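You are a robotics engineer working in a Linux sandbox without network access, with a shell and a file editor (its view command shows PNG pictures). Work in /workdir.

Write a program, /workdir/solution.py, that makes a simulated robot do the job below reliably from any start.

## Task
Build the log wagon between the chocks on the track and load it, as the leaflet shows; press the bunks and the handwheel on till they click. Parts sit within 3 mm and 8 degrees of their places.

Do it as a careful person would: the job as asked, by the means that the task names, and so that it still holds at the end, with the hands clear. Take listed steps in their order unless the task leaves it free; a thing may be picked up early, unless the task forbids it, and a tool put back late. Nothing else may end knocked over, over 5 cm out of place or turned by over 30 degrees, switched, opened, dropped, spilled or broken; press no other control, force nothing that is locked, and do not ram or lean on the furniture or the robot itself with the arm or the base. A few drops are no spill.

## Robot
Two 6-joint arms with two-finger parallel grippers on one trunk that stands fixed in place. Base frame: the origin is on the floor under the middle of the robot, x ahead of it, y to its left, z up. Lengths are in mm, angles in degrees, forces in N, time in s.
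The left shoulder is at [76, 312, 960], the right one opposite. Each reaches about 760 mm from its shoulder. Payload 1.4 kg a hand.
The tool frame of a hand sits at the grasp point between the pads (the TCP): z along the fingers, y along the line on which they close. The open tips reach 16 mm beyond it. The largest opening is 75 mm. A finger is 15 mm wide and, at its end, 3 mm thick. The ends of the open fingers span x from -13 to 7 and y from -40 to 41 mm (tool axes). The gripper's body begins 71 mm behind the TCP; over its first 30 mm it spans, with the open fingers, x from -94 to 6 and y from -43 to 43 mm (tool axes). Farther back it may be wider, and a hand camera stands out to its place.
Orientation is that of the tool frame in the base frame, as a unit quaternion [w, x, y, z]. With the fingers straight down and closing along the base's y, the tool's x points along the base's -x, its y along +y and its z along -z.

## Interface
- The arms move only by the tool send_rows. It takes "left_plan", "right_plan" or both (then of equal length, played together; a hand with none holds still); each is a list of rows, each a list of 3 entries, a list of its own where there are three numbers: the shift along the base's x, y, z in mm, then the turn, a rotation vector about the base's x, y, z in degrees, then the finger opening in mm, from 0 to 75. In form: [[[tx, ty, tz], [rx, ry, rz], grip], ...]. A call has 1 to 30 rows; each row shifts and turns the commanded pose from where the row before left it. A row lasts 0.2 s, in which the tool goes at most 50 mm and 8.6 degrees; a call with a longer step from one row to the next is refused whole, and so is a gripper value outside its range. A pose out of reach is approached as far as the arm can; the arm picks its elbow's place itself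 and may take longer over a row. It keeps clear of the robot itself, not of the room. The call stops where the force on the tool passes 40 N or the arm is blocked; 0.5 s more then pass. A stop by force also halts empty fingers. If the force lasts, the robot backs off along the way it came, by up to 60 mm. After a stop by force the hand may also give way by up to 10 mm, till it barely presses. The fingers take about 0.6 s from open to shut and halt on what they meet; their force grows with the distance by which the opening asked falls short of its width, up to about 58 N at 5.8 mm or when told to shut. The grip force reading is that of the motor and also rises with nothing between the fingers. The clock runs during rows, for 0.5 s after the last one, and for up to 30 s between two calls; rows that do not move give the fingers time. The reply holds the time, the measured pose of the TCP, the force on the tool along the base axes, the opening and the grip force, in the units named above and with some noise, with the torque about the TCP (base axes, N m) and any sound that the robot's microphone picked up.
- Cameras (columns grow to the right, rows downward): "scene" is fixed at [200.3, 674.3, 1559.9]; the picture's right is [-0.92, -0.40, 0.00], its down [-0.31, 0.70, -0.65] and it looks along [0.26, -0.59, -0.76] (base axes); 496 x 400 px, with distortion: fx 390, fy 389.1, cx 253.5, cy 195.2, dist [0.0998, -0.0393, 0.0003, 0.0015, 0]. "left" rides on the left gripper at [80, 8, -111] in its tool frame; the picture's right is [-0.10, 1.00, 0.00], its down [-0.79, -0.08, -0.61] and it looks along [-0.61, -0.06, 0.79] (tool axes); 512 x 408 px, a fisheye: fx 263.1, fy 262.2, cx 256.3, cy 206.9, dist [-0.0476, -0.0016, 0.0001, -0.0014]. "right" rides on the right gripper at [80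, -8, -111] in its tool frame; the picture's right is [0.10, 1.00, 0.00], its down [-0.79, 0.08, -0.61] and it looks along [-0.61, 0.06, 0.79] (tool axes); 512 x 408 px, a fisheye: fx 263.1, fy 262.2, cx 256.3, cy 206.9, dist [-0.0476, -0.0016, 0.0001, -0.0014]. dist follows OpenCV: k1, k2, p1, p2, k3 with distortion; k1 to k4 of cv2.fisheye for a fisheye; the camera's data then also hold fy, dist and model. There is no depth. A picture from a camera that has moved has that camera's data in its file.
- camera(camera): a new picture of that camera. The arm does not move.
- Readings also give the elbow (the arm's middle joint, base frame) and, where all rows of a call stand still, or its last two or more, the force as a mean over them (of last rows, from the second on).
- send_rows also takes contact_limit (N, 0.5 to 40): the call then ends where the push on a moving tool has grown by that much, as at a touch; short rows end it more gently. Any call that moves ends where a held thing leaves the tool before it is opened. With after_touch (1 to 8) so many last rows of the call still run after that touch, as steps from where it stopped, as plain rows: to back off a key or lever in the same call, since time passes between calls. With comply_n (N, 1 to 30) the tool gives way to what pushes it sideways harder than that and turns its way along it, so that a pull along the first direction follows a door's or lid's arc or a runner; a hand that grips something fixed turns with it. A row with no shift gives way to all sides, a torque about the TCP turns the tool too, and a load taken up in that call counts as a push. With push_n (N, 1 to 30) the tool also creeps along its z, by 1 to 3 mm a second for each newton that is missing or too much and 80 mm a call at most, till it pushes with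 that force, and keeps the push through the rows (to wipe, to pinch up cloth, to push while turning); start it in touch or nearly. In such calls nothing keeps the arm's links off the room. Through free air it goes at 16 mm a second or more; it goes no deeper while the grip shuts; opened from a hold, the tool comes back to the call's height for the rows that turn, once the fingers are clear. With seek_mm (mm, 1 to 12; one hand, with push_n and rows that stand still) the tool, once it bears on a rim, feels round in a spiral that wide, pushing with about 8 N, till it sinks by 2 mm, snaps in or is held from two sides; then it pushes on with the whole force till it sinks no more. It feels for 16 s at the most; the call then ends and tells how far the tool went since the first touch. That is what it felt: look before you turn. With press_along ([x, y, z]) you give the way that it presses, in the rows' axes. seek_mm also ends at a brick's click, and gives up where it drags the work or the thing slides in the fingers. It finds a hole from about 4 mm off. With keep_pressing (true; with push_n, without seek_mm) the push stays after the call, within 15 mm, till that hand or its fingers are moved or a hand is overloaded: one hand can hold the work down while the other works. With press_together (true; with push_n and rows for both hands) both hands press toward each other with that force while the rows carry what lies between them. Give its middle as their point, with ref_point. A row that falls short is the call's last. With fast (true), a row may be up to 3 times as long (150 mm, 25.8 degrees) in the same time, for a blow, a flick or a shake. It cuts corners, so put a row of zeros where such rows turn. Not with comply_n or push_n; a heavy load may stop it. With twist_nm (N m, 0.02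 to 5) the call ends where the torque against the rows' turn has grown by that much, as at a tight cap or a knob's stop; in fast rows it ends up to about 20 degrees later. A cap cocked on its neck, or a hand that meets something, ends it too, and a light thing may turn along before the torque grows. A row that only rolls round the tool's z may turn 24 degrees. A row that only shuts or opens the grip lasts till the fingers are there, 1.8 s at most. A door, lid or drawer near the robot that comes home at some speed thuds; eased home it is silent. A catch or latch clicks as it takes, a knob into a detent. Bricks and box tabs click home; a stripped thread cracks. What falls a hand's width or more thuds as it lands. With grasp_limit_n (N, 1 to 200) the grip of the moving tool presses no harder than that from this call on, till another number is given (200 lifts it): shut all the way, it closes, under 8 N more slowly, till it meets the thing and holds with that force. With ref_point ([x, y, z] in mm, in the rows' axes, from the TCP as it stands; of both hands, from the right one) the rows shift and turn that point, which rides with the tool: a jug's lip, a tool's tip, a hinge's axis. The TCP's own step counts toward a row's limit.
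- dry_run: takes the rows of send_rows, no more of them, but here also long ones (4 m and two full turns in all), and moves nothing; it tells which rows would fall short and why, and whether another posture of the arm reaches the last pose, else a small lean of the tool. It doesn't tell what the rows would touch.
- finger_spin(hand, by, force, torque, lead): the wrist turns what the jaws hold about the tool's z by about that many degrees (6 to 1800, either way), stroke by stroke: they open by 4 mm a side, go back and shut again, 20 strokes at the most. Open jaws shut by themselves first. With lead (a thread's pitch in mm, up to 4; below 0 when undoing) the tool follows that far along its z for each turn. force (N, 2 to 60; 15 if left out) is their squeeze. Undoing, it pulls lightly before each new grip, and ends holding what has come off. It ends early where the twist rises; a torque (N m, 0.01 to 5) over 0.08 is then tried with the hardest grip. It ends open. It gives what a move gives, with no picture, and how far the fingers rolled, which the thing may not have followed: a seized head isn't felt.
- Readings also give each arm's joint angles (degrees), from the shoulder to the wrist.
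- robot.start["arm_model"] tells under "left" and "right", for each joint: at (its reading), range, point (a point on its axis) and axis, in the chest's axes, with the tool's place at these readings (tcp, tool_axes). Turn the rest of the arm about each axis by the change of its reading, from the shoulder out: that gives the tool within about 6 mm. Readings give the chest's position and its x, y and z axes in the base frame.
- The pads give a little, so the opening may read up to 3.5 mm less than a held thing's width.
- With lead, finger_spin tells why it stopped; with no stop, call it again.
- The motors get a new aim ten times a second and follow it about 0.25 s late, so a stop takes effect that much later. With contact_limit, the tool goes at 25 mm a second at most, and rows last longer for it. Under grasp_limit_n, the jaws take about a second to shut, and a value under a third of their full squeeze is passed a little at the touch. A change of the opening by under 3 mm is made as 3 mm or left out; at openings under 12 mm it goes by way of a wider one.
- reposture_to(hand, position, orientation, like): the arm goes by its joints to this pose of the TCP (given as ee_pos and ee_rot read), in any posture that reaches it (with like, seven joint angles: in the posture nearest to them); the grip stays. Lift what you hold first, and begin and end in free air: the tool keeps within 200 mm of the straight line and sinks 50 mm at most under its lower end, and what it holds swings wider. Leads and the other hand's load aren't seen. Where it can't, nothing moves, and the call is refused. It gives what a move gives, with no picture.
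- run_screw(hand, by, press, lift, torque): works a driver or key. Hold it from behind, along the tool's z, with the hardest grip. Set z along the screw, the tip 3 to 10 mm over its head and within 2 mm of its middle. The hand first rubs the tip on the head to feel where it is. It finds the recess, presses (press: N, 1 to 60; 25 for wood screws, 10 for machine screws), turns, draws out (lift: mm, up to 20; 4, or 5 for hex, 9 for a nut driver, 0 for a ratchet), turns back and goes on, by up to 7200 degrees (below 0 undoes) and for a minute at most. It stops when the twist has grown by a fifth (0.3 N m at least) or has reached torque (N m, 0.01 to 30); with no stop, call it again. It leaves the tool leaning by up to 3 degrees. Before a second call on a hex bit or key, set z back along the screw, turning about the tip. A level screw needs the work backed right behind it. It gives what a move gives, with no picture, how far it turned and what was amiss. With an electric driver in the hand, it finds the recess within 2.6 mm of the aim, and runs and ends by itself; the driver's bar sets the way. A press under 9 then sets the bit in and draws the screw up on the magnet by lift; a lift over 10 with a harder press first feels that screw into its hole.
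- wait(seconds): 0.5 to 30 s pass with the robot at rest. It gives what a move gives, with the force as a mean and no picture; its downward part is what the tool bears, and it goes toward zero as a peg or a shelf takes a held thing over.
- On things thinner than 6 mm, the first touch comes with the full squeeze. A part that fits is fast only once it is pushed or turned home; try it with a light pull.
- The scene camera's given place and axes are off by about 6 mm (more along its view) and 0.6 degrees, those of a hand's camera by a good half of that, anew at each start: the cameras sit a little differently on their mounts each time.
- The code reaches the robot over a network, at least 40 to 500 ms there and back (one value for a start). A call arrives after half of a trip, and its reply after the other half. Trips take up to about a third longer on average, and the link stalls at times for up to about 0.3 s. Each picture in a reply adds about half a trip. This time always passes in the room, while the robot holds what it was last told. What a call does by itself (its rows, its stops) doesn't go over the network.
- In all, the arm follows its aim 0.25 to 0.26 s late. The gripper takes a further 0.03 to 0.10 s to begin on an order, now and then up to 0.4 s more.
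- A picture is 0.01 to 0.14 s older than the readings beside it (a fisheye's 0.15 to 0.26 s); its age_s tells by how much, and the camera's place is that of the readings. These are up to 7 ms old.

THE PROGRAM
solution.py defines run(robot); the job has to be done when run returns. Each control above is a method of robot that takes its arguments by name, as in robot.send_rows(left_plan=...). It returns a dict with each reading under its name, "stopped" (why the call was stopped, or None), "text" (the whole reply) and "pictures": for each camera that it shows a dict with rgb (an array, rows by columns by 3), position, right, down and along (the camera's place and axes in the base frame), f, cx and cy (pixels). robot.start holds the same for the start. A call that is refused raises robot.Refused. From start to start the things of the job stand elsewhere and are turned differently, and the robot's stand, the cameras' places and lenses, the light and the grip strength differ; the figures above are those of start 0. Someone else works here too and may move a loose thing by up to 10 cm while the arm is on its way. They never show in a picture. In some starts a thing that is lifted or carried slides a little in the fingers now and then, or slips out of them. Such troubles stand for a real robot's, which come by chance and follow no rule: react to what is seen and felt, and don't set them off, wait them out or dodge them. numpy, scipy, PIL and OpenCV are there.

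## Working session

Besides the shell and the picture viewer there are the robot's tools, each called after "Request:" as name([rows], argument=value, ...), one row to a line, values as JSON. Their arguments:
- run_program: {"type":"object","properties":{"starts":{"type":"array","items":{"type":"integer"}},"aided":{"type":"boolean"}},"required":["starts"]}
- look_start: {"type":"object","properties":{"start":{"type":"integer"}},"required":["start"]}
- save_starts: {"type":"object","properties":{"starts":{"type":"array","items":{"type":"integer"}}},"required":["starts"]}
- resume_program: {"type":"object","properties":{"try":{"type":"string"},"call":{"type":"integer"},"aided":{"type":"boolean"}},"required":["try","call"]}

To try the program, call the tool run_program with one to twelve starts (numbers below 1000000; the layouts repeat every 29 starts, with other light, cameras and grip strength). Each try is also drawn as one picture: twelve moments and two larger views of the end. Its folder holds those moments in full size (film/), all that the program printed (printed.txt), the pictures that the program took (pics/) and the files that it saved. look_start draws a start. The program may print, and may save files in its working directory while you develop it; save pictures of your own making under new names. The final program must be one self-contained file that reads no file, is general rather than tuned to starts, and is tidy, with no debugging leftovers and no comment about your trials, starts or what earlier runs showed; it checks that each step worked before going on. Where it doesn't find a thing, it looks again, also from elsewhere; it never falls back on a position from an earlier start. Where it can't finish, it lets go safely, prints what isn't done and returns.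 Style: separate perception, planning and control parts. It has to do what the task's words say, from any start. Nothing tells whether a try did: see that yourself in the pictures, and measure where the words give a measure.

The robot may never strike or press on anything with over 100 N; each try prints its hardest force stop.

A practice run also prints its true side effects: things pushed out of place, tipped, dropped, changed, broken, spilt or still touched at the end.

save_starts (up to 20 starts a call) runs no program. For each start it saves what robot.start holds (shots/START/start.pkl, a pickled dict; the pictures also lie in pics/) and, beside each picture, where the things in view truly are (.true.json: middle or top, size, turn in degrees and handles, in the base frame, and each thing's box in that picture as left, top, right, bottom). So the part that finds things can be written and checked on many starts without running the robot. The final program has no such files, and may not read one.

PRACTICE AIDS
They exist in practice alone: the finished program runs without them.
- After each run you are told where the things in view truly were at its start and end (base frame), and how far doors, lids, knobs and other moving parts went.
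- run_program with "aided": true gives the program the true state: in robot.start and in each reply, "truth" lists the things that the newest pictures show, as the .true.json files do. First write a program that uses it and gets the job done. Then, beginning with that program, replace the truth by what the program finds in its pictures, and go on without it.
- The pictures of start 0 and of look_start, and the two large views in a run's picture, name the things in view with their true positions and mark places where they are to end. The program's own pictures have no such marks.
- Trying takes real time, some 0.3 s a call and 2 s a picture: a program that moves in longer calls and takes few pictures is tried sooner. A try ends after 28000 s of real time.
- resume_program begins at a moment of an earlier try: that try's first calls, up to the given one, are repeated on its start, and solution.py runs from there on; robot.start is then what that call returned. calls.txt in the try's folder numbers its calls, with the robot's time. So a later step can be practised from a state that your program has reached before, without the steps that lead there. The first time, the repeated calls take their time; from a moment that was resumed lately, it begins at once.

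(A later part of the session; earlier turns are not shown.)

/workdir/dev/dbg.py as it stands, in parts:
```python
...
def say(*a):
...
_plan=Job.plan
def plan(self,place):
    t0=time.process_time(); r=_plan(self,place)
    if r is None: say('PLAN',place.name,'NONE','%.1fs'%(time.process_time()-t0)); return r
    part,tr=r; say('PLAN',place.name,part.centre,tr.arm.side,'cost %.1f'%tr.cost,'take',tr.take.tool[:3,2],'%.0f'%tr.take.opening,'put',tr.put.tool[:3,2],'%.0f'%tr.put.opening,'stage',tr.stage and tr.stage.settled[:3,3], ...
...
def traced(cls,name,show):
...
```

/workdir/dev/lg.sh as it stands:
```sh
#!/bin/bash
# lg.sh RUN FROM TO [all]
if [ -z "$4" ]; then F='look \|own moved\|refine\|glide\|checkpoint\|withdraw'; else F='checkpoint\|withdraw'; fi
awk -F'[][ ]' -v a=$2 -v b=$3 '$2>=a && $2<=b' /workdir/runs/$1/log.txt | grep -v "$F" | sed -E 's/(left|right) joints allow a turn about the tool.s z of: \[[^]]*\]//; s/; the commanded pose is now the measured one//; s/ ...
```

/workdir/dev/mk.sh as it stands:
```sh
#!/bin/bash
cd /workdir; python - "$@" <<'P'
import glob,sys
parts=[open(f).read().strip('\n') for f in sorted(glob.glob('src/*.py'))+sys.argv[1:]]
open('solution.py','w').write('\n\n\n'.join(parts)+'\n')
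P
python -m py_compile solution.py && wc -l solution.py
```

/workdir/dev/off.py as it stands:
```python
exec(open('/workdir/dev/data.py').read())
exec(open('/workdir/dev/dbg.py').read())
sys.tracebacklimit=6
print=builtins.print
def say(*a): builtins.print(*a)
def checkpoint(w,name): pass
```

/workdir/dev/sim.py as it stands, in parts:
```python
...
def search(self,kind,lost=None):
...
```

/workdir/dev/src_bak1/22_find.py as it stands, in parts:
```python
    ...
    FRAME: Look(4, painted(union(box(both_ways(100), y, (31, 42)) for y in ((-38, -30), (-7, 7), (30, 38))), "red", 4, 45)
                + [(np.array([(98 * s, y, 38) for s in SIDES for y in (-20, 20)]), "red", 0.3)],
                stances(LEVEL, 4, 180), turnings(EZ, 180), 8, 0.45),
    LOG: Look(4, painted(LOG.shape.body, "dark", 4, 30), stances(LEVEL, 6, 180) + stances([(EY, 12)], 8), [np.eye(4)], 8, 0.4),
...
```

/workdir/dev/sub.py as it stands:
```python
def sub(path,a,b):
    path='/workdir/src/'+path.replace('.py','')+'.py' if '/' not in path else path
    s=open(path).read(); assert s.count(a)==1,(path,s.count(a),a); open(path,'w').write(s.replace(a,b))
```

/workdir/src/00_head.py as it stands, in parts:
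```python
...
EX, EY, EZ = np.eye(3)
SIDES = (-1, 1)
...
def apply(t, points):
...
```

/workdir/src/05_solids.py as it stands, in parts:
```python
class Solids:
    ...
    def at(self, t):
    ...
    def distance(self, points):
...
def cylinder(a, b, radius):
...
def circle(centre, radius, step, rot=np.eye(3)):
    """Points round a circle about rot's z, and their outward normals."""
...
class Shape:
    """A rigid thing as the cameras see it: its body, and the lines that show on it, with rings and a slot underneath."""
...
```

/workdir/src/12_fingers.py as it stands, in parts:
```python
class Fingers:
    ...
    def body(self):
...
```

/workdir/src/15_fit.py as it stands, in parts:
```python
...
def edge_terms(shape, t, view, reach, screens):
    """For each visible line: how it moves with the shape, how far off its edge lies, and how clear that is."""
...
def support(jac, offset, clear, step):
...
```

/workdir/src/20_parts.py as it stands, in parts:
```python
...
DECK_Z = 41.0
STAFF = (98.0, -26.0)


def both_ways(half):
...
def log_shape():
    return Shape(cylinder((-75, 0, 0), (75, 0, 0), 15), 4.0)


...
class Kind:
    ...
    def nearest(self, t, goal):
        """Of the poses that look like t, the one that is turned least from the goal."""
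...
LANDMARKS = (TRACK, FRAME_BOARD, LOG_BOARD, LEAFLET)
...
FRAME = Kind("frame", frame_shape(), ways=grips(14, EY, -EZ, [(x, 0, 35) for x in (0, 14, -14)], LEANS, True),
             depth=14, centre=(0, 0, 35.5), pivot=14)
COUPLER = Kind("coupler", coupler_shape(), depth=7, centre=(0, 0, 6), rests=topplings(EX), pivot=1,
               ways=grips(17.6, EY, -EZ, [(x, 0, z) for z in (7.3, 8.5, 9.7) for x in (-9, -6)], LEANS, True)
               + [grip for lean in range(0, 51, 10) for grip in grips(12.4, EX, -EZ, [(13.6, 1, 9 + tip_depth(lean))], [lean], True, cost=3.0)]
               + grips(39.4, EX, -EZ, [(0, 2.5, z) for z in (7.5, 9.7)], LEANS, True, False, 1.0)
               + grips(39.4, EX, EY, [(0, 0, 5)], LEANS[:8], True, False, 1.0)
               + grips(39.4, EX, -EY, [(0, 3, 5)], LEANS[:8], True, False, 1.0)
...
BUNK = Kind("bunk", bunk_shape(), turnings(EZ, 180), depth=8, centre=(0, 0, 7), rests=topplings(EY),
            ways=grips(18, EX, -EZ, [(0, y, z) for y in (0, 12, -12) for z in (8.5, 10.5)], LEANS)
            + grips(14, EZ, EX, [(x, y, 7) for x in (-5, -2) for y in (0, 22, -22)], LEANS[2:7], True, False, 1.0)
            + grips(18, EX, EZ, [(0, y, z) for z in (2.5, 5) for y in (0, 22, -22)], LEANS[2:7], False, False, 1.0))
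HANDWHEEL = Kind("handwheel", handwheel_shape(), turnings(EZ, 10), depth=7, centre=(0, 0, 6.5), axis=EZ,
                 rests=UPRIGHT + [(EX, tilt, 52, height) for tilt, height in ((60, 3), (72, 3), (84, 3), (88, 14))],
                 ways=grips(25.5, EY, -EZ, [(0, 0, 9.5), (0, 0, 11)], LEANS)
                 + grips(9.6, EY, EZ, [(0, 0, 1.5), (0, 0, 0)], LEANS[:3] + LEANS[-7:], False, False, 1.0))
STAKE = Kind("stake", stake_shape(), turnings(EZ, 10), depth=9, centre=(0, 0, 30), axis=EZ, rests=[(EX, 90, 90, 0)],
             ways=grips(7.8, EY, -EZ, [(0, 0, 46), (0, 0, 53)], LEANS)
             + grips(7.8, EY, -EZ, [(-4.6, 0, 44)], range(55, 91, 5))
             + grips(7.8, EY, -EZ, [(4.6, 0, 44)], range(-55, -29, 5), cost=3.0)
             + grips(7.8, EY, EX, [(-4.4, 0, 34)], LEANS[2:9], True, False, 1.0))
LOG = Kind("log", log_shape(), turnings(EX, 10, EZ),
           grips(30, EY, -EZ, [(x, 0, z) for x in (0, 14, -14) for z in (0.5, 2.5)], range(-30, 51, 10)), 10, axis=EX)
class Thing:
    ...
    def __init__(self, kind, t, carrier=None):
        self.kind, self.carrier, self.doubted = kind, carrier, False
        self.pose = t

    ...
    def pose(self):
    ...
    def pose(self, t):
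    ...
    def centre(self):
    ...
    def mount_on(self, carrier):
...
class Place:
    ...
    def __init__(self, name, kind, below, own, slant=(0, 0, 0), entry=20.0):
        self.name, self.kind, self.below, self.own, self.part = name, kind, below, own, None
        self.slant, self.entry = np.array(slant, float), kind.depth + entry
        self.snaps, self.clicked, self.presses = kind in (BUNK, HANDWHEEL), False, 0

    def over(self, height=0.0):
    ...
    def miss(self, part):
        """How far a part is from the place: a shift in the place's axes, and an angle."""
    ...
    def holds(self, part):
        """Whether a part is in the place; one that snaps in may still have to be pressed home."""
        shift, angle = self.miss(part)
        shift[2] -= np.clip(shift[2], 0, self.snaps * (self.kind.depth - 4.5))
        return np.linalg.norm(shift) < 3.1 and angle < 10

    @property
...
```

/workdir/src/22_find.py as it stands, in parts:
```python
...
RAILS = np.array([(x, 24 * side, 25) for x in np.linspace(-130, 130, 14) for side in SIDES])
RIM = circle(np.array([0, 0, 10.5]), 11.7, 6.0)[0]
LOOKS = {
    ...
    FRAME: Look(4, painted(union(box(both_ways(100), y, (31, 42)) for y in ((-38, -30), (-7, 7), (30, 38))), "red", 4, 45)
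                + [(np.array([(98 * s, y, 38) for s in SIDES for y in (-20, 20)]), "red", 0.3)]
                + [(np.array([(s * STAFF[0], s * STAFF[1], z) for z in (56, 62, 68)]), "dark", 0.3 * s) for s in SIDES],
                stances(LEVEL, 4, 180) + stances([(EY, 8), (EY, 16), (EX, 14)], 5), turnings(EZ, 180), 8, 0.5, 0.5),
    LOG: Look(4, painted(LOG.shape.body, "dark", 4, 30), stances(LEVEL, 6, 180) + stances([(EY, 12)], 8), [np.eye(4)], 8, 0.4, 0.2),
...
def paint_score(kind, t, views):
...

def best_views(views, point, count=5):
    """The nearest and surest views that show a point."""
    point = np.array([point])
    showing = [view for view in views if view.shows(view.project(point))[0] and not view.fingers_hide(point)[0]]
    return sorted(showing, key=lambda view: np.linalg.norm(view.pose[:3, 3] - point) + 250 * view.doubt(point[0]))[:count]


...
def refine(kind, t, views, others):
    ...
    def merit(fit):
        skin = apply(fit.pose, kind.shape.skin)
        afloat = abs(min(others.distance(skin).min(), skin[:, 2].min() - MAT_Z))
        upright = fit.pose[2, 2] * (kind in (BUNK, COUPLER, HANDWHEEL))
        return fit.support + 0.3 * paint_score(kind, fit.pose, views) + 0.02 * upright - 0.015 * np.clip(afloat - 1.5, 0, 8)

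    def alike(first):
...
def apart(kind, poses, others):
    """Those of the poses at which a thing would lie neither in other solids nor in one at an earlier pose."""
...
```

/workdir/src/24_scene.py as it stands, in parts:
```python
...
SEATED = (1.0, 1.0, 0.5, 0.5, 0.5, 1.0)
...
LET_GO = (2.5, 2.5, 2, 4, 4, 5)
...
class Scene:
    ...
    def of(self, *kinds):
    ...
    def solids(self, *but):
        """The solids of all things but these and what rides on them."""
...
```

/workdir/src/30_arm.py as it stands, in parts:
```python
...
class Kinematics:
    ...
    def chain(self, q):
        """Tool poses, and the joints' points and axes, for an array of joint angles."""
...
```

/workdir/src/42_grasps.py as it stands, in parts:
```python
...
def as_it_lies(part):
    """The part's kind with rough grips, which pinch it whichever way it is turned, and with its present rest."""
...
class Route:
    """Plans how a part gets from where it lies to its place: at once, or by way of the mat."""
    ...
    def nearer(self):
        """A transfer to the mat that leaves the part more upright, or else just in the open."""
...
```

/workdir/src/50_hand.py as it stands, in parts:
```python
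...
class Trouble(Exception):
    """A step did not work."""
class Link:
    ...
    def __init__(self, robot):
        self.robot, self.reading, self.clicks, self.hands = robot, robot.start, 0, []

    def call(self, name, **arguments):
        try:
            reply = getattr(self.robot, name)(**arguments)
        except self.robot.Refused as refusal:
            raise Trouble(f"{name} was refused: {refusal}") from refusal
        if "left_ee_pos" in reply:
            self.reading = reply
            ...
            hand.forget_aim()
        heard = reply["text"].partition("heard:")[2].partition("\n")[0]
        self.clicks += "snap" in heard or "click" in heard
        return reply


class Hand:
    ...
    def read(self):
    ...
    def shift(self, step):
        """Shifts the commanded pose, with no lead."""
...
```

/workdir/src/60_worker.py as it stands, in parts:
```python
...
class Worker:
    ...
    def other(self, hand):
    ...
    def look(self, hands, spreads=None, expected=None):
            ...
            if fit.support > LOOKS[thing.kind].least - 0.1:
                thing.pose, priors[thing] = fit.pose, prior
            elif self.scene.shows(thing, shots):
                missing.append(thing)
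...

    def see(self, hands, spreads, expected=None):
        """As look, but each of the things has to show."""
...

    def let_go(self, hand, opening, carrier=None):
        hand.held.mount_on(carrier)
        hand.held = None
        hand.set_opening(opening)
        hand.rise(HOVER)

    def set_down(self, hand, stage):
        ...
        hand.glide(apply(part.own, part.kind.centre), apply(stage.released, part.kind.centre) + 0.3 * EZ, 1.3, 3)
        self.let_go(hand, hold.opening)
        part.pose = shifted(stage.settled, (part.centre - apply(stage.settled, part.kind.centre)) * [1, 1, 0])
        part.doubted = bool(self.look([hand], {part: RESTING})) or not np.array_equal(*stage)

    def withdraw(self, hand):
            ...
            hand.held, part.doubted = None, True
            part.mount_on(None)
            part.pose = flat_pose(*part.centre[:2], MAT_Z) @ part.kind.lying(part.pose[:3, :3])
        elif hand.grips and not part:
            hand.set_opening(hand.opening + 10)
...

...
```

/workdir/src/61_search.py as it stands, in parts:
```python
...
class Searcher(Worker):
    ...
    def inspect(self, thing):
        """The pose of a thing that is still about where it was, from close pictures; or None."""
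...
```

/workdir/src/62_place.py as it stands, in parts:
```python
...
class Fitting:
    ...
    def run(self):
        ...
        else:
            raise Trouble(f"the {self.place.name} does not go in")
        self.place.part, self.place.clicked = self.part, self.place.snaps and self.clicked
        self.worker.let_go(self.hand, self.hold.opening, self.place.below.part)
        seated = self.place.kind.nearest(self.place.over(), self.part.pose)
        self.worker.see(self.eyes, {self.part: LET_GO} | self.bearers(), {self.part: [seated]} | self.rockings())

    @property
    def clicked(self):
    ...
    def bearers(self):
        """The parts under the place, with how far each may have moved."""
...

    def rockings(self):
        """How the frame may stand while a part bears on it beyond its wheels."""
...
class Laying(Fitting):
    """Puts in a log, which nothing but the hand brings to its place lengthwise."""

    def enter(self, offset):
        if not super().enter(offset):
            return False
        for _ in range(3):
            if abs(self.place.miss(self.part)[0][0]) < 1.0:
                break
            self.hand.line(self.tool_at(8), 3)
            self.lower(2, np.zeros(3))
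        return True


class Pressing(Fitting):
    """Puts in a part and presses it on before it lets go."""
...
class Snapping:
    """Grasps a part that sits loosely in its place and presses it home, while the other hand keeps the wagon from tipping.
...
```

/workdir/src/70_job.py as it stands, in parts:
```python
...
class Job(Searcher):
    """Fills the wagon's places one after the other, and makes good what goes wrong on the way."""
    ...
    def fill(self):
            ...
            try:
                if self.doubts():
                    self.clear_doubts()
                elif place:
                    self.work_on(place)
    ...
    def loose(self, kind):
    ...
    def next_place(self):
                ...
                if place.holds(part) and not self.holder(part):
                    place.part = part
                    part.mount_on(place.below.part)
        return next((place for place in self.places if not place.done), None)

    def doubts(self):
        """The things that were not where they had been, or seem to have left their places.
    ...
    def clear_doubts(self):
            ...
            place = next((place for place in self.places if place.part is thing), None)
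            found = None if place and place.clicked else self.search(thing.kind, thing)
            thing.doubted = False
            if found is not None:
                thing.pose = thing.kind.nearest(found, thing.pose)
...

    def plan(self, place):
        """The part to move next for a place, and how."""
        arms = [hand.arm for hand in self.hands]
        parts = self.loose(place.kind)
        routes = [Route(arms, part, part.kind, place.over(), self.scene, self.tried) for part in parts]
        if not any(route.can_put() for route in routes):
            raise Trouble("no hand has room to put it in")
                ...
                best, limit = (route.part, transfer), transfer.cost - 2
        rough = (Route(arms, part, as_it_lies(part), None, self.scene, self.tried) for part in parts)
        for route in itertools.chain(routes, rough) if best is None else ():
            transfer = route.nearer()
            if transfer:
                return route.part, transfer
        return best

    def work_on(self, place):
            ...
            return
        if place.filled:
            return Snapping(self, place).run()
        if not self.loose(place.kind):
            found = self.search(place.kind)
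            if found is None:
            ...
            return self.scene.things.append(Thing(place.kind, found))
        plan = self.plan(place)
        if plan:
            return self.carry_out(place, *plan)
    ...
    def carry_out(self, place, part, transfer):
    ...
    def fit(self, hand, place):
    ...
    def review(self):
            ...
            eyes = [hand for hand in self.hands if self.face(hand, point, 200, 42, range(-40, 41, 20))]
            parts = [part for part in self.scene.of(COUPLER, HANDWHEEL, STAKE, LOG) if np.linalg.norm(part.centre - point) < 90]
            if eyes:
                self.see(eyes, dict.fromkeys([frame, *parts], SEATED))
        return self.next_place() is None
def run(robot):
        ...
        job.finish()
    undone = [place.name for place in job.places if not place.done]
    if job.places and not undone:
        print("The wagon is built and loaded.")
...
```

```bash
cd /workdir && cat > /tmp/e2.py <<'EOF'
exec(open('/workdir/dev/sub.py').read())
sub('20_parts','''    return Shape(cylinder((-75, 0, 0), (75, 0, 0), 15), 4.0)
''','''    sawn_ends = [((75 * s, 0, 0), radius, s * EX) for s in SIDES for radius in (14.25, 14.55)]
    return Shape(cylinder((-75, 0, 0), (75, 0, 0), 14.7), 5.0, rings=sawn_ends)
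''')
# frame: the brake staff tells its ends apart
sub('22_find','''                + [(np.array([(98 * s, y, 38) for s in SIDES for y in (-20, 20)]), "red", 0.3)]
                + [(np.array([(s * STAFF[0], s * STAFF[1], z) for z in (56, 62, 68)]), "dark", 0.3 * s) for s in SIDES],
''','''                + [(np.array([(98 * s, y, 38) for s in SIDES for y in (-20, 20)]), "red", 0.3)],
''')
sub('22_find','''RIM = circle(''','''BRAKE_STAFF = Shape(cylinder((*STAFF, 43), (*STAFF, 70.8), 2.5), 1.5)
RIM = circle(''')
sub('22_find','''def best_views(''','''def staff_support(t, views, screens):
    """How well the views bear out the brake staff of a frame, which alone tells its ends apart."""
    return support(*map(np.concatenate, zip(*(edge_terms(BRAKE_STAFF, t, view, 2, screens) for view in views))), np.zeros(6))


def best_views(''')
sub('22_find','''        upright = fit.pose[2, 2] * (kind in (BUNK, COUPLER, HANDWHEEL))
        return fit.support + 0.3 * paint_score(kind, fit.pose, views) + 0.02 * upright - 0.015 * np.clip(afloat - 1.5, 0, 8)
''','''        bonus = 0.02 * fit.pose[2, 2] * (kind in (BUNK, COUPLER, HANDWHEEL)) - 0.015 * np.clip(afloat - 1.5, 0, 8)
        if kind is FRAME:
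            bonus += 0.2 * staff_support(fit.pose, views, others)
        return fit.support + 0.3 * paint_score(kind, fit.pose, views) + bonus
''')
# logs: stricter right after laying, neighbours measured again
sub('20_parts','''        self.snaps, self.clicked, self.presses = kind in (BUNK, HANDWHEEL), False, 0
''','''        self.snaps, self.clicked, self.presses, self.end_play = kind in (BUNK, HANDWHEEL), False, 0, TOLERANCE
''')
sub('20_parts','''        return np.linalg.norm(shift) < 3.1 and angle < 10
''','''        return np.linalg.norm(shift) < TOLERANCE and abs(shift[0]) < self.end_play and angle < 10

    def blocked_by(self, thing):
        """Whether a thing lies in the place or in the last of the way there."""
        shape, skin = self.kind.shape, apply(thing.pose, thing.kind.shape.skin)
        return any(min(shape.body.at(t).distance(skin).min(), thing.solids.distance(apply(t, shape.skin)).min()) < -2
                   for t in map(self.over, (0, 5, 12)))
''')
sub('20_parts','''STAFF = (98.0, -26.0)
''','''STAFF = (98.0, -26.0)
TOLERANCE = 3.1
''')
sub('62_place','''        self.worker.see(self.eyes, {self.part: LET_GO} | self.bearers(), {self.part: [seated]} | self.rockings())
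''','''        spreads = dict.fromkeys([self.part, *self.neighbours()], LET_GO) | self.bearers()
        self.worker.see(self.eyes, spreads, {self.part: [seated]} | self.rockings())
''')
sub('62_place','''    def rockings(self):''','''    def neighbours(self):
        """The parts that the work may have pushed aside."""
        return []

    def rockings(self):''')
sub('62_place','''    """Puts in a log, which nothing but the hand brings to its place lengthwise."""

''','''    """Puts in a log, which nothing but the hand brings to its place lengthwise.

    To leave a margin, one that lands near the end of its tolerance is laid again, each time less strictly."""

    def run(self):
        self.place.end_play = self.place.end_play + 0.5 if self.place.end_play < TOLERANCE else 1.8
        super().run()
        if self.place.filled:
            self.place.end_play = TOLERANCE

    def neighbours(self):
        return [log for log in self.scene.of(LOG) if log.carrier is self.place.below.part]

''')
sub('70_job','''    def plan(self, place):
        """The part to move next for a place, and how."""
        arms = [hand.arm for hand in self.hands]
        parts = self.loose(place.kind)
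        routes = [Route(arms, part, part.kind, place.over(), self.scene, self.tried) for part in parts]
''','''    def blockers(self, place):
        """What lies in a place or over it, the topmost first; not the parts that come before it or ride on a loose one."""
        earlier = [other.part for other in self.places[:self.places.index(place)] if other.filled]
        things = [thing for thing in self.scene.things if thing.kind not in LANDMARKS and thing not in earlier
                  and thing.carrier not in self.loose(place.kind)]
        return sorted(filter(place.blocked_by, things), key=lambda thing: -thing.centre[2])

    def plan_clearing(self, parts):
        """A part to set down on the mat, and how: by one of its own grips, or else pinched as it lies."""
        arms = [hand.arm for hand in self.hands]
        for rough, part in itertools.product((False, True), parts):
            transfer = Route(arms, part, as_it_lies(part) if rough else part.kind, None, self.scene, self.tried).nearer()
            if transfer:
                return part, transfer
        return None

    def plan(self, place):
        """The part to move next for a place, and how. What is in the way goes first."""
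        arms, parts, blockers = [hand.arm for hand in self.hands], self.loose(place.kind), self.blockers(place)
        if len(blockers) == 1 and blockers[0] in parts:
            parts = blockers
        elif clearing := self.plan_clearing(blockers[:1]):
            return clearing
        routes = [Route(arms, part, part.kind, place.over(), self.scene, self.tried) for part in parts]
''')
sub('70_job','''        rough = (Route(arms, part, as_it_lies(part), None, self.scene, self.tried) for part in parts)
        for route in itertools.chain(routes, rough) if best is None else ():
            transfer = route.nearer()
            if transfer:
                return route.part, transfer
        return best
''','''        return best or self.plan_clearing(parts)
''')
sub('70_job','''                self.see(eyes, dict.fromkeys([frame, *parts], SEATED))''','''                self.see(eyes, {part: LET_GO if part.kind is LOG else SEATED for part in [frame, *parts]})''')
EOF
python3 /tmp/e2.py && python3 --version && dev/mk.sh dev/dbg.py; cat /tmp/t8.py | head -40; W=165 dev/lg.sh 059_start53 982 1030 a | tail -60
```

```text
Python 3.13.15
3195 solution.py
import sys; runs=sys.argv[1:]; sys.argv=['x']
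exec(open('/workdir/dev/off.py').read())
def say(*a): pass
for r in runs:
    for f in sorted(glob.glob(r+'/f/0[0-7]*.pkl')):
        d,kind,views,others=load_find(f); t0=time.process_time()
        found,doubt=_find(kind,views,d['low'],d['high'],d['count'],others,d['hints'])
        a=[apply(t,kind.centre) for t in found]; b=[apply(t,kind.centre) for t in d['found']]
        same=len(a)==len(b) and all(min(np.linalg.norm(x-y) for y in b)<1.5 for x in a)
        if not same: builtins.print(f,'DIFF',a,b,len(doubt),'%.0fs'%(time.process_time()-t0),flush=True)
982 (track) 0.51/489 0.57/74 sup 0.52 [603.83 150.49 741.31]
982 stake 0.67/62 0.74/60 own moved [-0.25 -0.09 -2.19 1.06 1.03 -0. ] at [569.77 202.94 819.21]
982 frame 0.81/550 0.61/156 own moved [ 0.11 0.11 -0.2 -0.04 -0.11 -0.11] at [604.97 150.64 774.26]
982 bunk 0.66/70 0.81/105 own moved [ 0.07 -0.31 0.32 0.14 -0.17 0.14] at [604.49 203.28 815.89]
982 run RESULT far stake of the left bunk [-0.17 -0.28 -0.96] 0.9
982 PLAN near stake of the right bunk [458.07 365.47 781.98] left cost 1.3 take [-0.1 0.64 -0.76] 24 put [ 0.6 -0.22 -0.77] 16 stage None 0.1s
986 look 986 left share 0.90 innov [ 1.56 -0.29 0.44 -0.15 -0.26 -0.03] doubt 0.31
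986 (track) 0.00/0 sup 0.00 [603.83 150.49 741.31]
986 stake 0.74/64 own moved [ 0.14 1.34 0.14 -0.39 0.12 0.03] at [458.15 367.16 752.12]
989 look 989 left share 0.93 innov [-0.69 -0.16 -0.21 -0.12 0.08 0.17] doubt 0.25
989 (track) 0.11/4 sup 0.11 [603.83 150.48 741.31]
989 stake 0.76/62 own moved [ 0.2 -1.41 -0.21 0.28 0.01 -0.02] at [458.35 365.75 751.91]
992 glide left left -0.8 off [0.29 0.84] F [-0.7 0.4 1.6] 3 calls
994 look 994 left share 0.93 innov [ 0.28 -0.08 0.27 0.02 -0.04 -0.03] doubt 0.24
994 (track) 0.10/6 sup 0.10 [603.84 150.48 741.31]
994 stake 0.66/32 own moved [ 0.44 0.2 0.09 -0.4 -0.04 0.02] at [458.88 365.96 752. ]
996 look 996 left share 0.92 innov [ 0.66 -0.27 -0.41 -0.03 -0.08 -0.12] doubt 0.27
996 (track) 0.16/2 sup 0.16 [603.84 150.48 741.31]
996 stake 0.76/52 own moved [-0.99 -0.05 -1.55 0.09 0.42 -0.09] at [459.18 365.12 779.02]
996 take opening 6.9
1001 look 1000 left share 0.87 innov [-0.33 0.02 -0.07 0.18 -0.15 -0.2 ] doubt 0.40
1001 look 1001 right share 0.91 innov [ 0.96 0.05 0.43 0.28 0.06 -0.06] doubt 0.45
1001 (track) 0.53/72 0.57/150 sup 0.57 [603.77 150.51 741.32]
1001 stake 0.66/57 0.75/48 own moved [ 0.15 -0.08 -0.25 0.19 0.2 -0.17] at [638.3 94.81 848.44]
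1001 frame 0.81/292 0.66/241 own moved [-0.37 -0.36 0.21 -0.27 0.23 0.15] at [604.56 151.03 774.49]
1001 bunk 0.81/123 0.75/80 own moved [-0.17 0.49 -0.2 -0.06 -0.43 -0.02] at [604.64 99.05 815.8 ]
1004 look 1003 left share 0.85 innov [-0.14 0.7 0.85 0. -0.04 0.17] doubt 0.34
1004 look 1004 right share 0.91 innov [ 0.23 -0.08 -0.33 -0.03 -0.04 -0.01] doubt 0.40
1004 (track) 0.54/97 0.56/147 sup 0.56 [603.72 150.53 741.33]
1004 stake 0.64/57 0.75/47 own moved [-0.54 -0. 0.38 0.02 -0.63 -0.03] at [640.69 100.85 839.17]
1004 frame 0.78/327 0.65/235 own moved [ 0.21 0.16 -0.18 0.03 -0.07 -0.04] at [604.66 150.84 774.31]
1004 bunk 0.79/129 0.71/102 own moved [ 0.09 -0.14 0.07 0.07 -0.29 0.11] at [604.54 98.82 815.75]
1012 glide left left -0.4 off [-0.71 -0.31] F [ 2.2 -0.5 1.2] 8 calls
1016 glide left left -0.2 off [0.46 0.49] F [3.4 0. 3.3] 4 calls
1016 align [ 0.49 -0.45 10.27] 0.5
1019 >> send_rows {} None / heard: pop
1020 glide left left -1.1 off [-1.04 0.8 ] F [ 4.4 -0.9 -0.3] 4 calls
1022 look 1021 left share 0.74 innov [ 0.94 -0.52 0.61 0.04 -0.14 -0.04] doubt 0.30
1022 look 1022 right share 0.92 innov [-0.29 0.13 -0.27 -0.01 0.07 0.12] doubt 0.34
1022 (track) 0.53/122 0.56/147 sup 0.55 [603.61 150.59 741.26]
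1022 stake 0.58/44 0.78/33 own moved [ 1.37 -0.07 0.28 0.1 0.82 -0.08] at [638.73 98.95 823.94]
1022 frame 0.76/373 0.63/238 own moved [-0.16 0.11 0.18 0.22 -0.01 -0.31] at [604.66 151.07 774.43]
1022 bunk 0.74/114 0.68/90 own moved [0.26 0.08 1.24 1.52 0.17 0.98] at [604.18 98.8 817.1 ]
1022 lower 5.5 [0.17 0.26 1.5 ] 1.8 [ 4.4 -0.9 -0.3]
1022 glide left left -0.5 off [-0.25 0.17] F [ 4.4 -0.9 -0.3] 0 calls
1024 look 1023 left share 0.79 innov [-0.19 0.11 -0.76 0.05 0.09 -0.02] doubt 0.28
1024 look 1024 right share 0.91 innov [ 0.08 0.17 -0.11 0.01 0.01 0.01] doubt 0.34
1024 (track) 0.52/125 0.57/148 sup 0.56 [603.63 150.61 741.32]
1024 stake 0.64/44 0.79/35 own moved [-0.44 0.07 -0.08 -0.07 -0.31 0.06] at [638.75 99.07 823.52]
1024 frame 0.76/377 0.64/237 own moved [-0.09 -0.11 0.16 -0.13 0.13 -0. ] at [604.58 151.19 774.65]
1024 bunk 0.77/112 0.69/86 own moved [-0.15 0.03 -0.11 -0.01 -0.05 0.02] at [604.24 98.98 817.11]
1024 lower 2 [0.08 0.33 1.17] 1.4 [ 4.4 -0.9 -0.3]
1026 let_go [ 5.3 -1.1 -0.7]
1028 look 1027 left share 0.83 innov [-0.26 0.31 -1.07 0.07 0.16 0. ] doubt 0.36
1028 look 1028 right share 0.93 innov [-0.09 -0.06 0.15 0. -0.01 0.02] doubt 0.37
1028 (track) 0.43/85 0.61/140 sup 0.56 [603.61 150.61 741.33]
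1028 stake MISSING own moved [0. 0. 0. 0. 0. 0.] at [637.9 98.44 823.98]
1028 frame 0.72/332 0.67/238 own moved [ 0.34 -0.66 -0.04 -0.1 0.04 -0.24] at [603.89 150.85 774.62]
1028 bunk 0.72/110 0.69/84 own moved [-0.09 0.05 0.15 0.74 -0.31 -0.39] at [603.46 98.7 817.19]
1028 PRINT near stake of the right bunk: the stake is not where it was
```

```bash
cd /workdir && rm -f v/a.png && python3 dev/ov.py runs/059_start53 1000-1028 s0.75 c4 2>&1 | tail -2; grep -n "heard" runs/059_start*/log.txt | grep -v -E "snap|click" | cut -c1-150 | head -20
```

```text
runs/059_start32/log.txt:836:[869 235s]    >> send_rows {} None right joints allow a turn about the tool's z of: [70.0, -170.0] / heard: thud
runs/059_start44/log.txt:881:[830 262s]    >> send_rows {} stopped in row 13 (right hand): the held thing left the tool; the commanded pose is now the
runs/059_start53/log.txt:981:[1019 239s]    >> send_rows {} None left joints allow a turn about the tool's z of: [110.0, -120.0] / heard: pop
```

View /workdir/v/a.png

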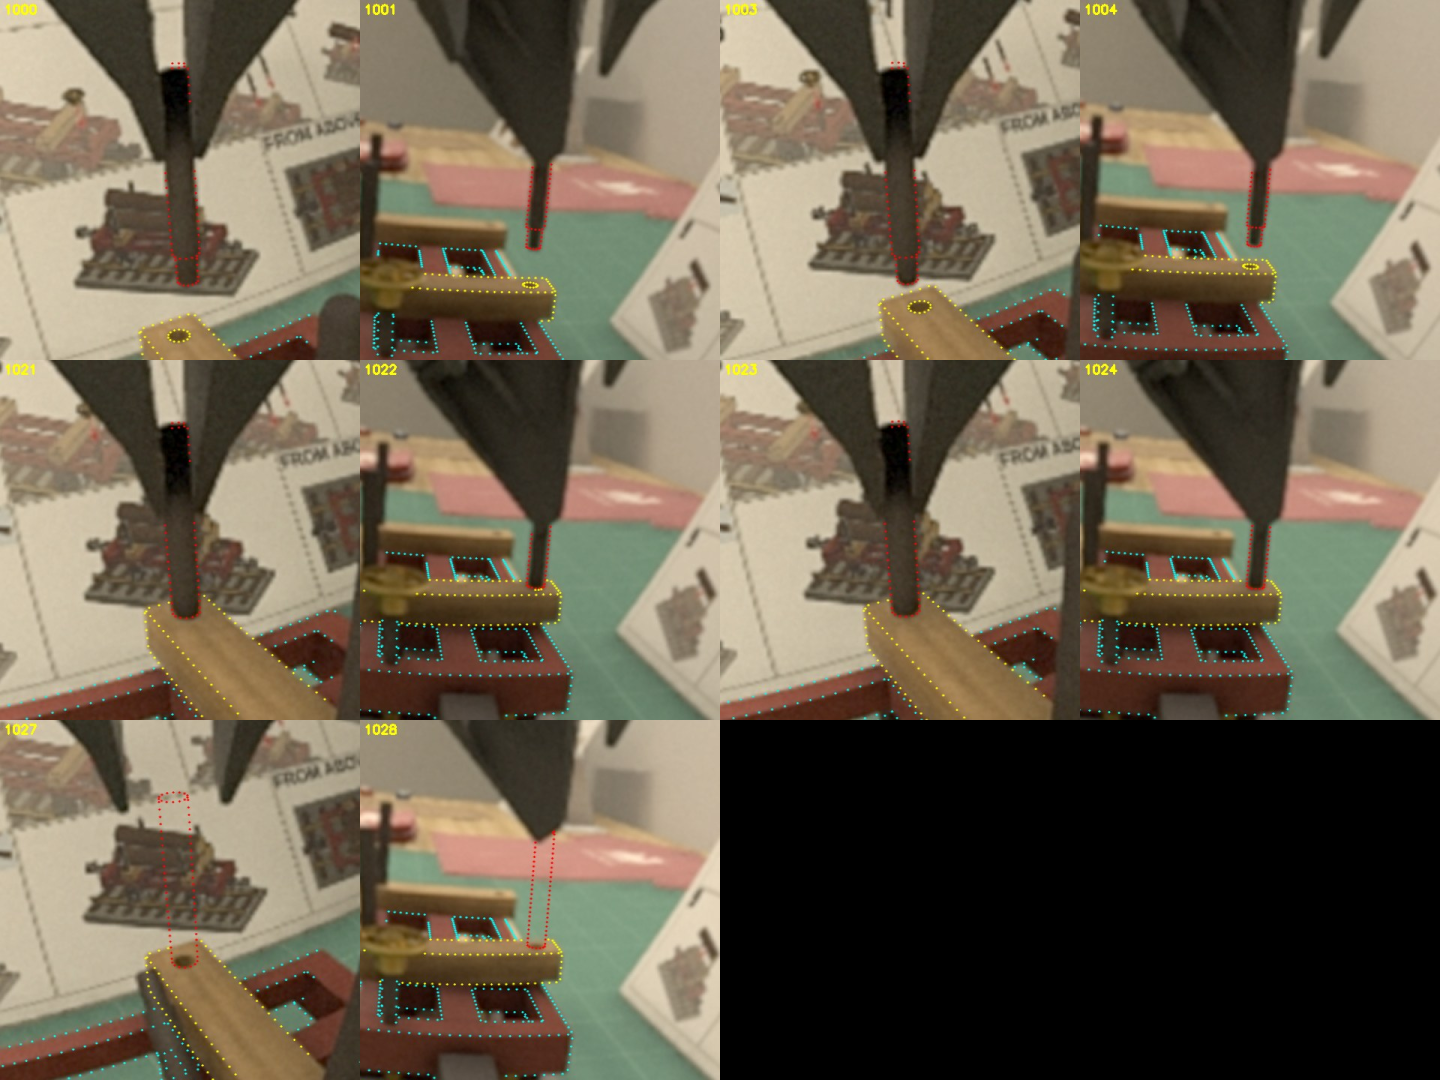

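```bash
cd /workdir && grep -n -B7 -A2 "robot's body" runs/059_start55/log.txt | grep -v "(track)" | cut -c1-330 | head -40; sed -n 1,110p src/40_paths.py
```

```text
670-[796 400s] FIND coupler 1 3 views -> [array([254.35,  10.98, 747.77])] 0
671-[796 400s]    search [254.43  10.79 741.77]
672-[796 400s] == checkpoint 0796 call 796
673-[796 410s] PLAN left coupler [254.35  10.98 747.77] left cost 5.3 take [-0.28 -0.21 -0.94] 34 put [-0.   -0.35 -0.94] 26 stage None 10.1s
674-[799 410s]   look 799 left share 0.91 innov [ 1.13  2.71 -1.31  0.5   0.2   0.3 ] doubt 0.24
676-[799 410s]       coupler 0.71/118 own moved [ 0.12 -0.03 -0.    0.61  0.18  0.19] at [254.55  10.76 741.77]
677:[800 410s]    >> send_rows {} None left hand out of reach, approached as far as the arm can: row 3 (row 3: the arm would meet the robot's body; short by 3.0 mm and 0.0 degrees) / left joints allow a turn about the tool's z of: [0.0, -230.0]
678-[800 410s] PRINT left coupler: the left arm was stopped: out of reach
679-[800 410s]    withdraw None
# ======================================================================================================
# Planning: room for the arm
# ======================================================================================================

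DOWN = np.diag([-1.0, 1.0, -1.0])
ARMS_APART = 26.0
PARKED = np.array([-28.0, 5, 104, 60, 90, 0])
PLINTH = box((-200, 166), both_ways(440), (0, 908))


def finger_spheres():
    """Rows of (x, distance from the pad's plane, z, radius, margin) that fill a finger."""
    rows, z = [], Fingers.Z[-1] - 1.2
    while z > Fingers.Z[0]:
        radius = np.interp(z, Fingers.Z, Fingers.THICK) / 2
        front, back = Fingers.FRONT - radius, np.interp(z, Fingers.Z, Fingers.BACK) + radius
        margin = np.interp(z, (-40, 8), (2.5, 0.5))
        rows += [(x, radius, z, radius, margin) for x in np.linspace(back, front, int((front - back) / radius / 2) + 2)]
        z -= 1.7 * radius
    return np.array(rows)


FINGER_SPHERES = finger_spheres()


class Arm:
    """An arm as the planner sees it: true joint angles, in the mat's coordinates."""

    def __init__(self, start, side):
        self.side = side
        self.kinematics = Kinematics(start, side)
        self.calibration = Calibration(self.kinematics)

    @property
    def origin(self):
        return self.calibration.state[Calibration.ORIGIN]

    @property
    def mount(self):
        return self.calibration.mount

    @property
    def base(self):
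        return self.kinematics.points[0] + self.origin

    def solve(self, tools):
        return self.kinematics.solve(pose(-self.origin) @ tools)

    def forward(self, q):
        return pose(self.origin) @ self.kinematics.forward(q)

    def spare(self, q):
        return self.kinematics.spare(q - self.calibration.state[:6] * [0, 0, 0, 1, 1, 1])

    def spheres(self, q, opening):
        """Spheres that fill the arm at an array of postures: centres, radii, and the margins they want."""
        tool, points, axes = self.kinematics.chain(q)
        fingers = [FINGER_SPHERES * [1, side, 1, 1, 1] + [0, side * opening / 2, 0, 0, 0] for side in SIDES]
        lens = self.mount[:3, 3]
        body = [(x, y, -80, 13, 2) for x in np.linspace(-82, -6, 4) for y in np.linspace(-34, 34, 5)]
        body += [(-44, 0, z, 33, 4) for z in (-110, -135, -160)] + [(-80, 0, -102, 20, 3)]
        body += [(*p, 6, 3) for p in np.linspace((-5, 0, -125), lens - 12 * self.mount[:3, 2], 7)[:-1]]
        body += [(*lens - 12 * self.mount[:3, 2], 17, 2)]
        hand = np.concatenate([*fingers, body])
        centres = hand[:, :3] @ tool[..., :3, :3].swapaxes(-1, -2) + tool[..., None, :3, 3]
        links = [points[..., a, :] + share * (points[..., a + 1, :] - points[..., a, :])
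                 for a in (1, 2) for share in np.linspace(0.2, 1, 5)]
        links += [points[..., 4, :], points[..., 4, :] - 30 * axes[..., 4, :]]
        return (np.concatenate([centres, np.stack(links, -2)], -2) + self.origin,
                np.r_[hand[:, 3], [44] * 10, 36, 36], np.r_[hand[:, 4], [8] * 12])

    def solids(self, q, opening):
        """The arm as an obstacle for the other one."""
        tool, points, axes = self.kinematics.chain(q)
        hand = union([Fingers(opening).body, box((-95, 8), both_ways(max(opening / 2 + 26, 47)), (-95, -60)),
                      cylinder((-44, 0, -90), (-44, 0, -200), 34),
                      box((-20, 104), self.mount[1, 3] + np.array([-16, 16]), (-138, -100))])
        links = [cylinder(points[k] - 40 * unit(points[k + 1] - points[k]),
                          points[k + 1] + 40 * unit(points[k + 1] - points[k]), 45) for k in (1, 2)]
        links.append(cylinder(points[4] + 30 * axes[4], points[4] - 70 * axes[4], 36))
        return (hand.at(tool) + union(links)).at(pose(self.origin))

    def own_room(self, q):
        """Room between the hand and the robot's plinth and upper arm, which the robot judges by its readings."""
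        tool, points, axes = self.kinematics.chain(q - self.calibration.state[:6])
        hand = np.array([(-44, 0, -110, 37), (-44, 0, -160, 37), (-80, 0, -102, 23), (0, 0, -20, 45), (0, 0, -70, 40),
                         (*self.mount[:3, 3] - 12 * self.mount[:3, 2], 19)])
        centres = hand[:, :3] @ tool[:, :3, :3].swapaxes(1, 2) + tool[:, None, :3, 3]
        centres = np.concatenate([centres, points[:, 3:5], (points[:, 4] - 30 * axes[:, 4])[:, None]], 1)
        shoulder, link = points[:, 1:2], points[:, 2:3] - points[:, 1:2]
        along = np.clip(((centres - shoulder) * link).sum(2) / (link * link).sum(2), -0.2, 1)
        to_link = np.linalg.norm(centres - shoulder - along[..., None] * link, axis=2) - 58
        to_plinth = PLINTH.distance(centres.reshape(-1, 3)).reshape(len(q), -1)
        return (np.minimum(to_link, to_plinth) - np.r_[hand[:, 3], 52, 44, 44]).min(1)

    def clearance(self, q, opening, obstacles, load=None):
        """Room (mm) beyond the margins, for each of a list of postures; load is points in the tool's axes."""
        centres, radii, margins = self.spheres(q, opening)
        need = radii + margins
        room = self.own_room(q)
        room[room >= 0] = 30.0
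        if load is not None:
            tools = self.forward(q)
            centres = np.concatenate([centres, load @ tools[:, :3, :3].swapaxes(1, 2) + tools[:, None, :3, 3]], 1)
            need = np.r_[need, np.zeros(len(load))]
        low, high = centres.min(0), centres.max(0)
        for group in np.array_split(np.argsort(need), 4):
            a, b = low[group].min(0), high[group].max(0)
            near = obstacles.near((a + b) / 2, np.linalg.norm(b - a) / 2 + need[group].max() + 30)
            distance = near.distance(centres[:, group].reshape(-1, 3)).reshape(len(q), -1)
```

```bash
cd /workdir && cat > /tmp/e3.py <<'EOF'
exec(open('/workdir/dev/sub.py').read())
sub('50_hand','''        self.robot, self.reading, self.clicks, self.hands = robot, robot.start, 0, []
''','''        self.robot, self.reading, self.hands = robot, robot.start, []
        self.clicks, self.popped = 0, False
''')
sub('50_hand','''        self.clicks += "snap" in heard or "click" in heard
''','''        self.clicks += "snap" in heard or "click" in heard
        self.popped |= "pop" in heard
''')
sub('62_place','''        self.place.part, self.place.clicked = self.part, self.place.snaps and self.clicked
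        self.worker.let_go(self.hand, self.hold.opening, self.place.below.part)
        seated = self.place.kind.nearest(self.place.over(), self.part.pose)
        spreads = dict.fromkeys([self.part, *self.neighbours()], LET_GO) | self.bearers()
        self.worker.see(self.eyes, spreads, {self.part: [seated]} | self.rockings())
''','''        if self.worker.link.popped:
            raise Trouble("a part has come unsnapped")
        self.place.take_in(self.part)
        self.place.clicked = self.place.snaps and self.clicked
        self.worker.let_go(self.hand, self.hold.opening)
        spreads = dict.fromkeys([self.part, *self.neighbours()], LET_GO) | self.bearers()
        self.worker.see(self.eyes, spreads, {self.part: [self.place.over()]} | self.rockings())
''')
sub('20_parts','''    @property
    def filled(self):''','''    def take_in(self, part):
        self.part = part
        part.mount_on(self.below.part)
        part.pose = self.kind.nearest(part.pose, self.over())

    @property
    def filled(self):''')
sub('60_worker','''    def let_go(self, hand, opening, carrier=None):
        hand.held.mount_on(carrier)
        hand.held = None
''','''    def let_go(self, hand, opening):
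        hand.held = None
''')
sub('60_worker','''        self.let_go(hand, hold.opening)
        part.pose''','''        part.mount_on(None)
        self.let_go(hand, hold.opening)
        part.pose''')
sub('60_worker','''                thing.pose, priors[thing] = fit.pose, prior
''','''                thing.pose, thing.lost, priors[thing] = fit.pose, False, prior
''')
sub('20_parts','''        self.kind, self.carrier, self.doubted = kind, carrier, False
''','''        self.kind, self.carrier, self.doubted, self.lost = kind, carrier, False, False
''')
sub('70_job','''                    place.part = part
                    part.mount_on(place.below.part)
''','''                    place.take_in(part)
''')
sub('70_job','''                if self.doubts():
                    self.clear_doubts()
''','''                if self.link.popped:
                    self.find_unsnapped()
                elif self.doubts():
                    self.clear_doubts()
''')
sub('70_job','''            found = None if place and place.clicked else self.search(thing.kind, thing)
            thing.doubted = False
''','''            found = thing.pose if place and place.clicked else self.search(thing.kind, thing)
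            thing.doubted, thing.lost = False, found is None
''')
sub('70_job','''    def blockers(self, place):
        """What lies in a place or over it, the topmost first; not the parts that come before it or ride on a loose one."""
        earlier = [other.part for other in self.places[:self.places.index(place)] if other.filled]
        things = [thing for thing in self.scene.things if thing.kind not in LANDMARKS and thing not in earlier
                  and thing.carrier not in self.loose(place.kind)]
        return sorted(filter(place.blocked_by, things), key=lambda thing: -thing.centre[2])
''','''    def find_unsnapped(self):
        """After a pop, the snapped part that stands highest is the one that has come off."""
        self.link.popped, heights = False, {}
        for place in (place for place in self.places if place.clicked):
            found = self.inspect(place.part)
            if found is not None:
                place.part.pose = place.kind.nearest(found, place.part.pose)
            heights[place] = np.inf if found is None else place.miss(place.part)[0][2]
        if heights:
            place = max(heights, key=heights.get)
            place.clicked, place.presses, place.part.doubted = False, 0, heights[place] == np.inf

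    def blockers(self, place):
        """What lies in a place or over it, the topmost first: all but the parts up to it and what rides on such a part."""
        fine = [other.part for other in self.places[:self.places.index(place) + 1] if other.filled]
        things = [thing for thing in self.scene.things if thing.kind not in LANDMARKS and thing not in fine
                  and thing.carrier not in self.scene.of(place.kind)]
        return sorted(filter(place.blocked_by, things), key=lambda thing: -thing.centre[2])
''')
sub('70_job','''        """The part to move next for a place, and how. What is in the way goes first."""
        arms, parts, blockers = [hand.arm for hand in self.hands], self.loose(place.kind), self.blockers(place)
        if len(blockers) == 1 and blockers[0] in parts:
            parts = blockers
        elif clearing := self.plan_clearing(blockers[:1]):
            return clearing
''','''        """Which of the parts to move next for a place, and how."""
        arms = [hand.arm for hand in self.hands]
''')
sub('70_job','''    def plan(self, place):''','''    def plan(self, place, parts):''')
sub('70_job','''        if place.filled:
            return Snapping(self, place).run()
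        if not self.loose(place.kind):
''','''        parts, blockers = self.loose(place.kind), self.blockers(place)
        if len(blockers) == 1 and blockers[0] in parts and not place.filled:
            parts = blockers
        elif clearing := self.plan_clearing(blockers[:1]):
            return self.carry_out(place, *clearing)
        if place.filled:
            return Snapping(self, place).run()
        if not parts:
''')
sub('70_job','''        plan = self.plan(place)
''','''        plan = self.plan(place, parts)
''')
sub('70_job','''            parts = [part for part in self.scene.of(COUPLER, HANDWHEEL, STAKE, LOG) if np.linalg.norm(part.centre - point) < 90]
''','''            parts = [part for part in self.scene.of(COUPLER, HANDWHEEL, STAKE, LOG)
                     if np.linalg.norm(part.centre - point) < 90 and not part.lost]
''')
sub('70_job','''    undone = [place.name for place in job.places if not place.done]
''','''    undone = [place.name for place in job.places if not place.done or place.part.lost]
''')
s=open('/workdir/dev/dbg.py').read()
s=s.replace("def plan(self,place):\n    t0=time.process_time(); r=_plan(self,place)","def plan(self,place,parts):\n    t0=time.process_time(); r=_plan(self,place,parts)")
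s+='''
_restore5=restore
def restore(robot,path):
    w=_restore5(robot,path); w.link.popped=getattr(w.link,'popped',False)
    for t in w.scene.things: t.lost=getattr(t,'lost',False)
    for p in w.places: p.end_play=getattr(p,'end_play',TOLERANCE)
    return w
_blockers=Job.blockers
def blockers(self,place):
    r=_blockers(self,place)
    if r: say('PLAN BLOCKERS',place.name,[(t.kind.name,t.centre) for t in r])
    return r
Job.blockers=blockers
traced(Job,'find_unsnapped',lambda s,r,*a:('UNSNAPPED',[(p.name,p.clicked,p.miss(p.part)[0].round(1).tolist()) for p in s.places if p.snaps and p.part]))
'''
open('/workdir/dev/dbg.py','w').write(s)
EOF
python3 /tmp/e3.py && dev/mk.sh dev/dbg.py && cat dev/sim.py | head -60; cat src/43_pushes.py
```

```text
3233 solution.py
# offline dry run of the job with perfect hands:  python dev/sim.py RUNDIR/cp.pkl [v]
exec(open('/workdir/dev/off.py').read())
VERB='v' in sys.argv[2:]
LINES=[]
def say(*a):
    s=' '.join(str(x) for x in a)
    if VERB or s.startswith(('PLAN','PRINT','!!')) or 'PLAN squeeze' in s: builtins.print(s[:190],flush=True)
def print(*a): say('PRINT',*a)
def put(hand,q):
    t=hand.kinematics.forward(q); r=hand.link.reading
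    r[hand.side+'_ee_pos']=t[:3,3]; x,y,z,w_=Rotation.from_matrix(t[:3,:3]).as_quat(); r[hand.side+'_ee_rot']=[w_,x,y,z]
    hand.last_joints=np.array(q); hand.aim=np.array(q); DBG.n+=1
def follow(self,path,learn=True):
    sp=self.kinematics.spare(np.array(path)).min()
    if sp<-5: say('!! spare %.1f'%sp,self.side)
    put(self,path[-1])
Hand.follow=follow
def glide(self,point,goal,pace=1,push=4):
    self.line(shifted(self.tool,goal-apply(self.tool,point))); return 0.
Hand.glide=glide
def bear(self,point,force):
    if force:
        tool,points,axes=self.kinematics.chain(self.motors); q=self.motors-30*self.GIVE*np.cross(axes,apply(tool,point)-points)[:,2]/1000
        if np.abs(self.kinematics.within(q)-q).max()>1: say('!! strain clipped',self.side,(q-self.kinematics.within(q)).round())
        self.link.clicks+=1
Hand.bear=bear; Hand.feel_in=lambda s:None
def set_opening(self,opening):
    self.asked_opening=float(opening); self.link.reading[self.side+'_opening']=opening if opening else getattr(DBG,'width',0); DBG.width=0; return self.opening
Hand.set_opening=set_opening
_take=Worker.grasp
def take(self,hand,thing,hold,*a):
    hand.set_opening(hold.opening); so=hand.set_opening
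    def s2(o,force=None):
        if o==0: DBG.width=hold.grip.width-1.5
        return so(o)
    hand.set_opening=s2
    try: return _take(self,hand,thing,hold,*a)
    finally: del hand.set_opening
Worker.grasp=take
Worker.look=lambda s,*a,**k: []
_face=Worker.face
def face(self,hand,*a,**k):
    r=_face(self,hand,*a,**k)
    if not r: say('!! no view for',hand.side)
    return r
Worker.face=face
_plan_path=plan_path
def plan_path(*a,**k):
    t0=time.process_time(); r=_plan_path(*a,**k)
    if time.process_time()-t0>4: say('!! slow path %.0fs'%(time.process_time()-t0),r is not None)
    return r
Job.work_on=_work_on
RNG=np.random.default_rng(int(os.environ.get('SEED',0)))
def look(self,hands,spreads=None,expected=None):
    for t,sp in (spreads or {}).items():
        if sp is PUSHED: t.pose=nudged(t.pose,np.r_[RNG.normal(size=2)*2,0,0,0,RNG.normal()*0.2])
    return []
Worker.look=look
def search(self,kind,lost=None):
    if lost is None: raise SystemExit('LACKS '+kind.name)
# ======================================================================================================
# Planning: steadying the wagon with the shut fingertips
# ======================================================================================================

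TIP_CORNERS = np.array([(x, y, 16.0) for x in (-4.5, 6.5) for y in (-2.4, 2.4)])
Touch = collections.namedtuple("Touch", "cost arm tool tip")


def touches(arm, point, yaws, leans, rolls, corners=TIP_CORNERS):
    """Ways to stand the lowest of some corners of the tool on a point, the most upright and least stretched first."""
    bearing = np.degrees(np.arctan2(*(point - arm.base)[1::-1]))
    yaw, lean, roll = np.radians(np.array(list(itertools.product(bearing + np.array(yaws), leans, rolls))).T)
    tools = np.tile(np.eye(4), (len(yaw), 1, 1))
    tools[:, :3, :3] = turns(EZ, yaw) @ turns(EY, -lean) @ DOWN @ turns(EZ, roll)
    heights = tools[:, 2, :3] @ corners.T
    weights = np.exp(heights.min(1, keepdims=True) - heights)
    tips = weights / weights.sum(1, keepdims=True) @ corners
    tools[:, :3, 3] = point - np.einsum("nij,nj->ni", tools[:, :3, :3], tips)
    q = arm.solve(tools)
    spare = arm.spare(q)
    costs = (lean / 0.45) ** 2 + (np.maximum(16 - spare, 0) / 9) ** 2 + (np.maximum(q[:, 0] - 45, 0) / 12) ** 2
    return [Touch(costs[k], arm, tools[k], tips[k]) for k in np.argsort(costs) if spare[k] > -3 and q[k, 0] < 67]


def first_roomy(options, obstacles, shifts, need, opening=0.0, load=None):
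    """The first of the touches that has room with its tool at each of these shifts, or None."""
    for first in range(0, len(options), 60):
        left = options[first:first + 60]
        for shift in shifts:
            if left:
                arm = left[0].arm
                q = arm.solve(pose(shift) @ np.array([touch.tool for touch in left]))
                fine = (arm.clearance(q, opening, obstacles, load) > need) & (arm.spare(q) > -4)
                left = list(itertools.compress(left, fine))
        if left:
            return left[0]
    return None


def plan_touch(arm, point, obstacles):
    """How the shut fingertips can bear straight down on a point; or None."""
    options = touches(arm, point, range(-180, 180, 30), range(0, 51, 10), range(-180, 180, 20))
    return first_roomy(options, obstacles, np.outer((4, 12, HOVER), EZ), 2)


def top_of(solids, point):
    """The highest point of the solids over a point, or None."""
    points = point + np.outer(np.arange(45, -10, -0.5), EZ)
    return next(iter(points[solids.distance(points) < 0]), None)


def plan_snapping(arm, other, place, scene):
    """How one arm holds the part in a place, and how the other's fingertips bear on the wagon's other half; or None."""
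    part, solids = place.part, scene.solids()
    ways = [grip for grip in part.kind.grips if grip.fitting]
    holds = Holds(arm, part.kind, Site(part.pose, scene.room + scene.solids(part), 5), ways, leeway=1.0)
    spots = apply(place.below.part.pose, [(-np.sign(place.own[0, 3]) * x, 0, DECK_Z) for x in (AXLE_X, 22)])
    for hold in sorted(filter(None, map(holds.best, range(len(ways)))), key=lambda hold: hold.cost + hold.grip.cost)[:6]:
        pressing = union(arm.solids(arm.solve(shifted(hold.tool, height * EZ)), hold.opening) for height in (0, HOVER))
        for spot in spots:
            touch = plan_touch(other, top_of(solids, spot), scene.room + solids + pressing.grown(ARMS_APART))
            if touch:
                return hold, touch
    return None
```

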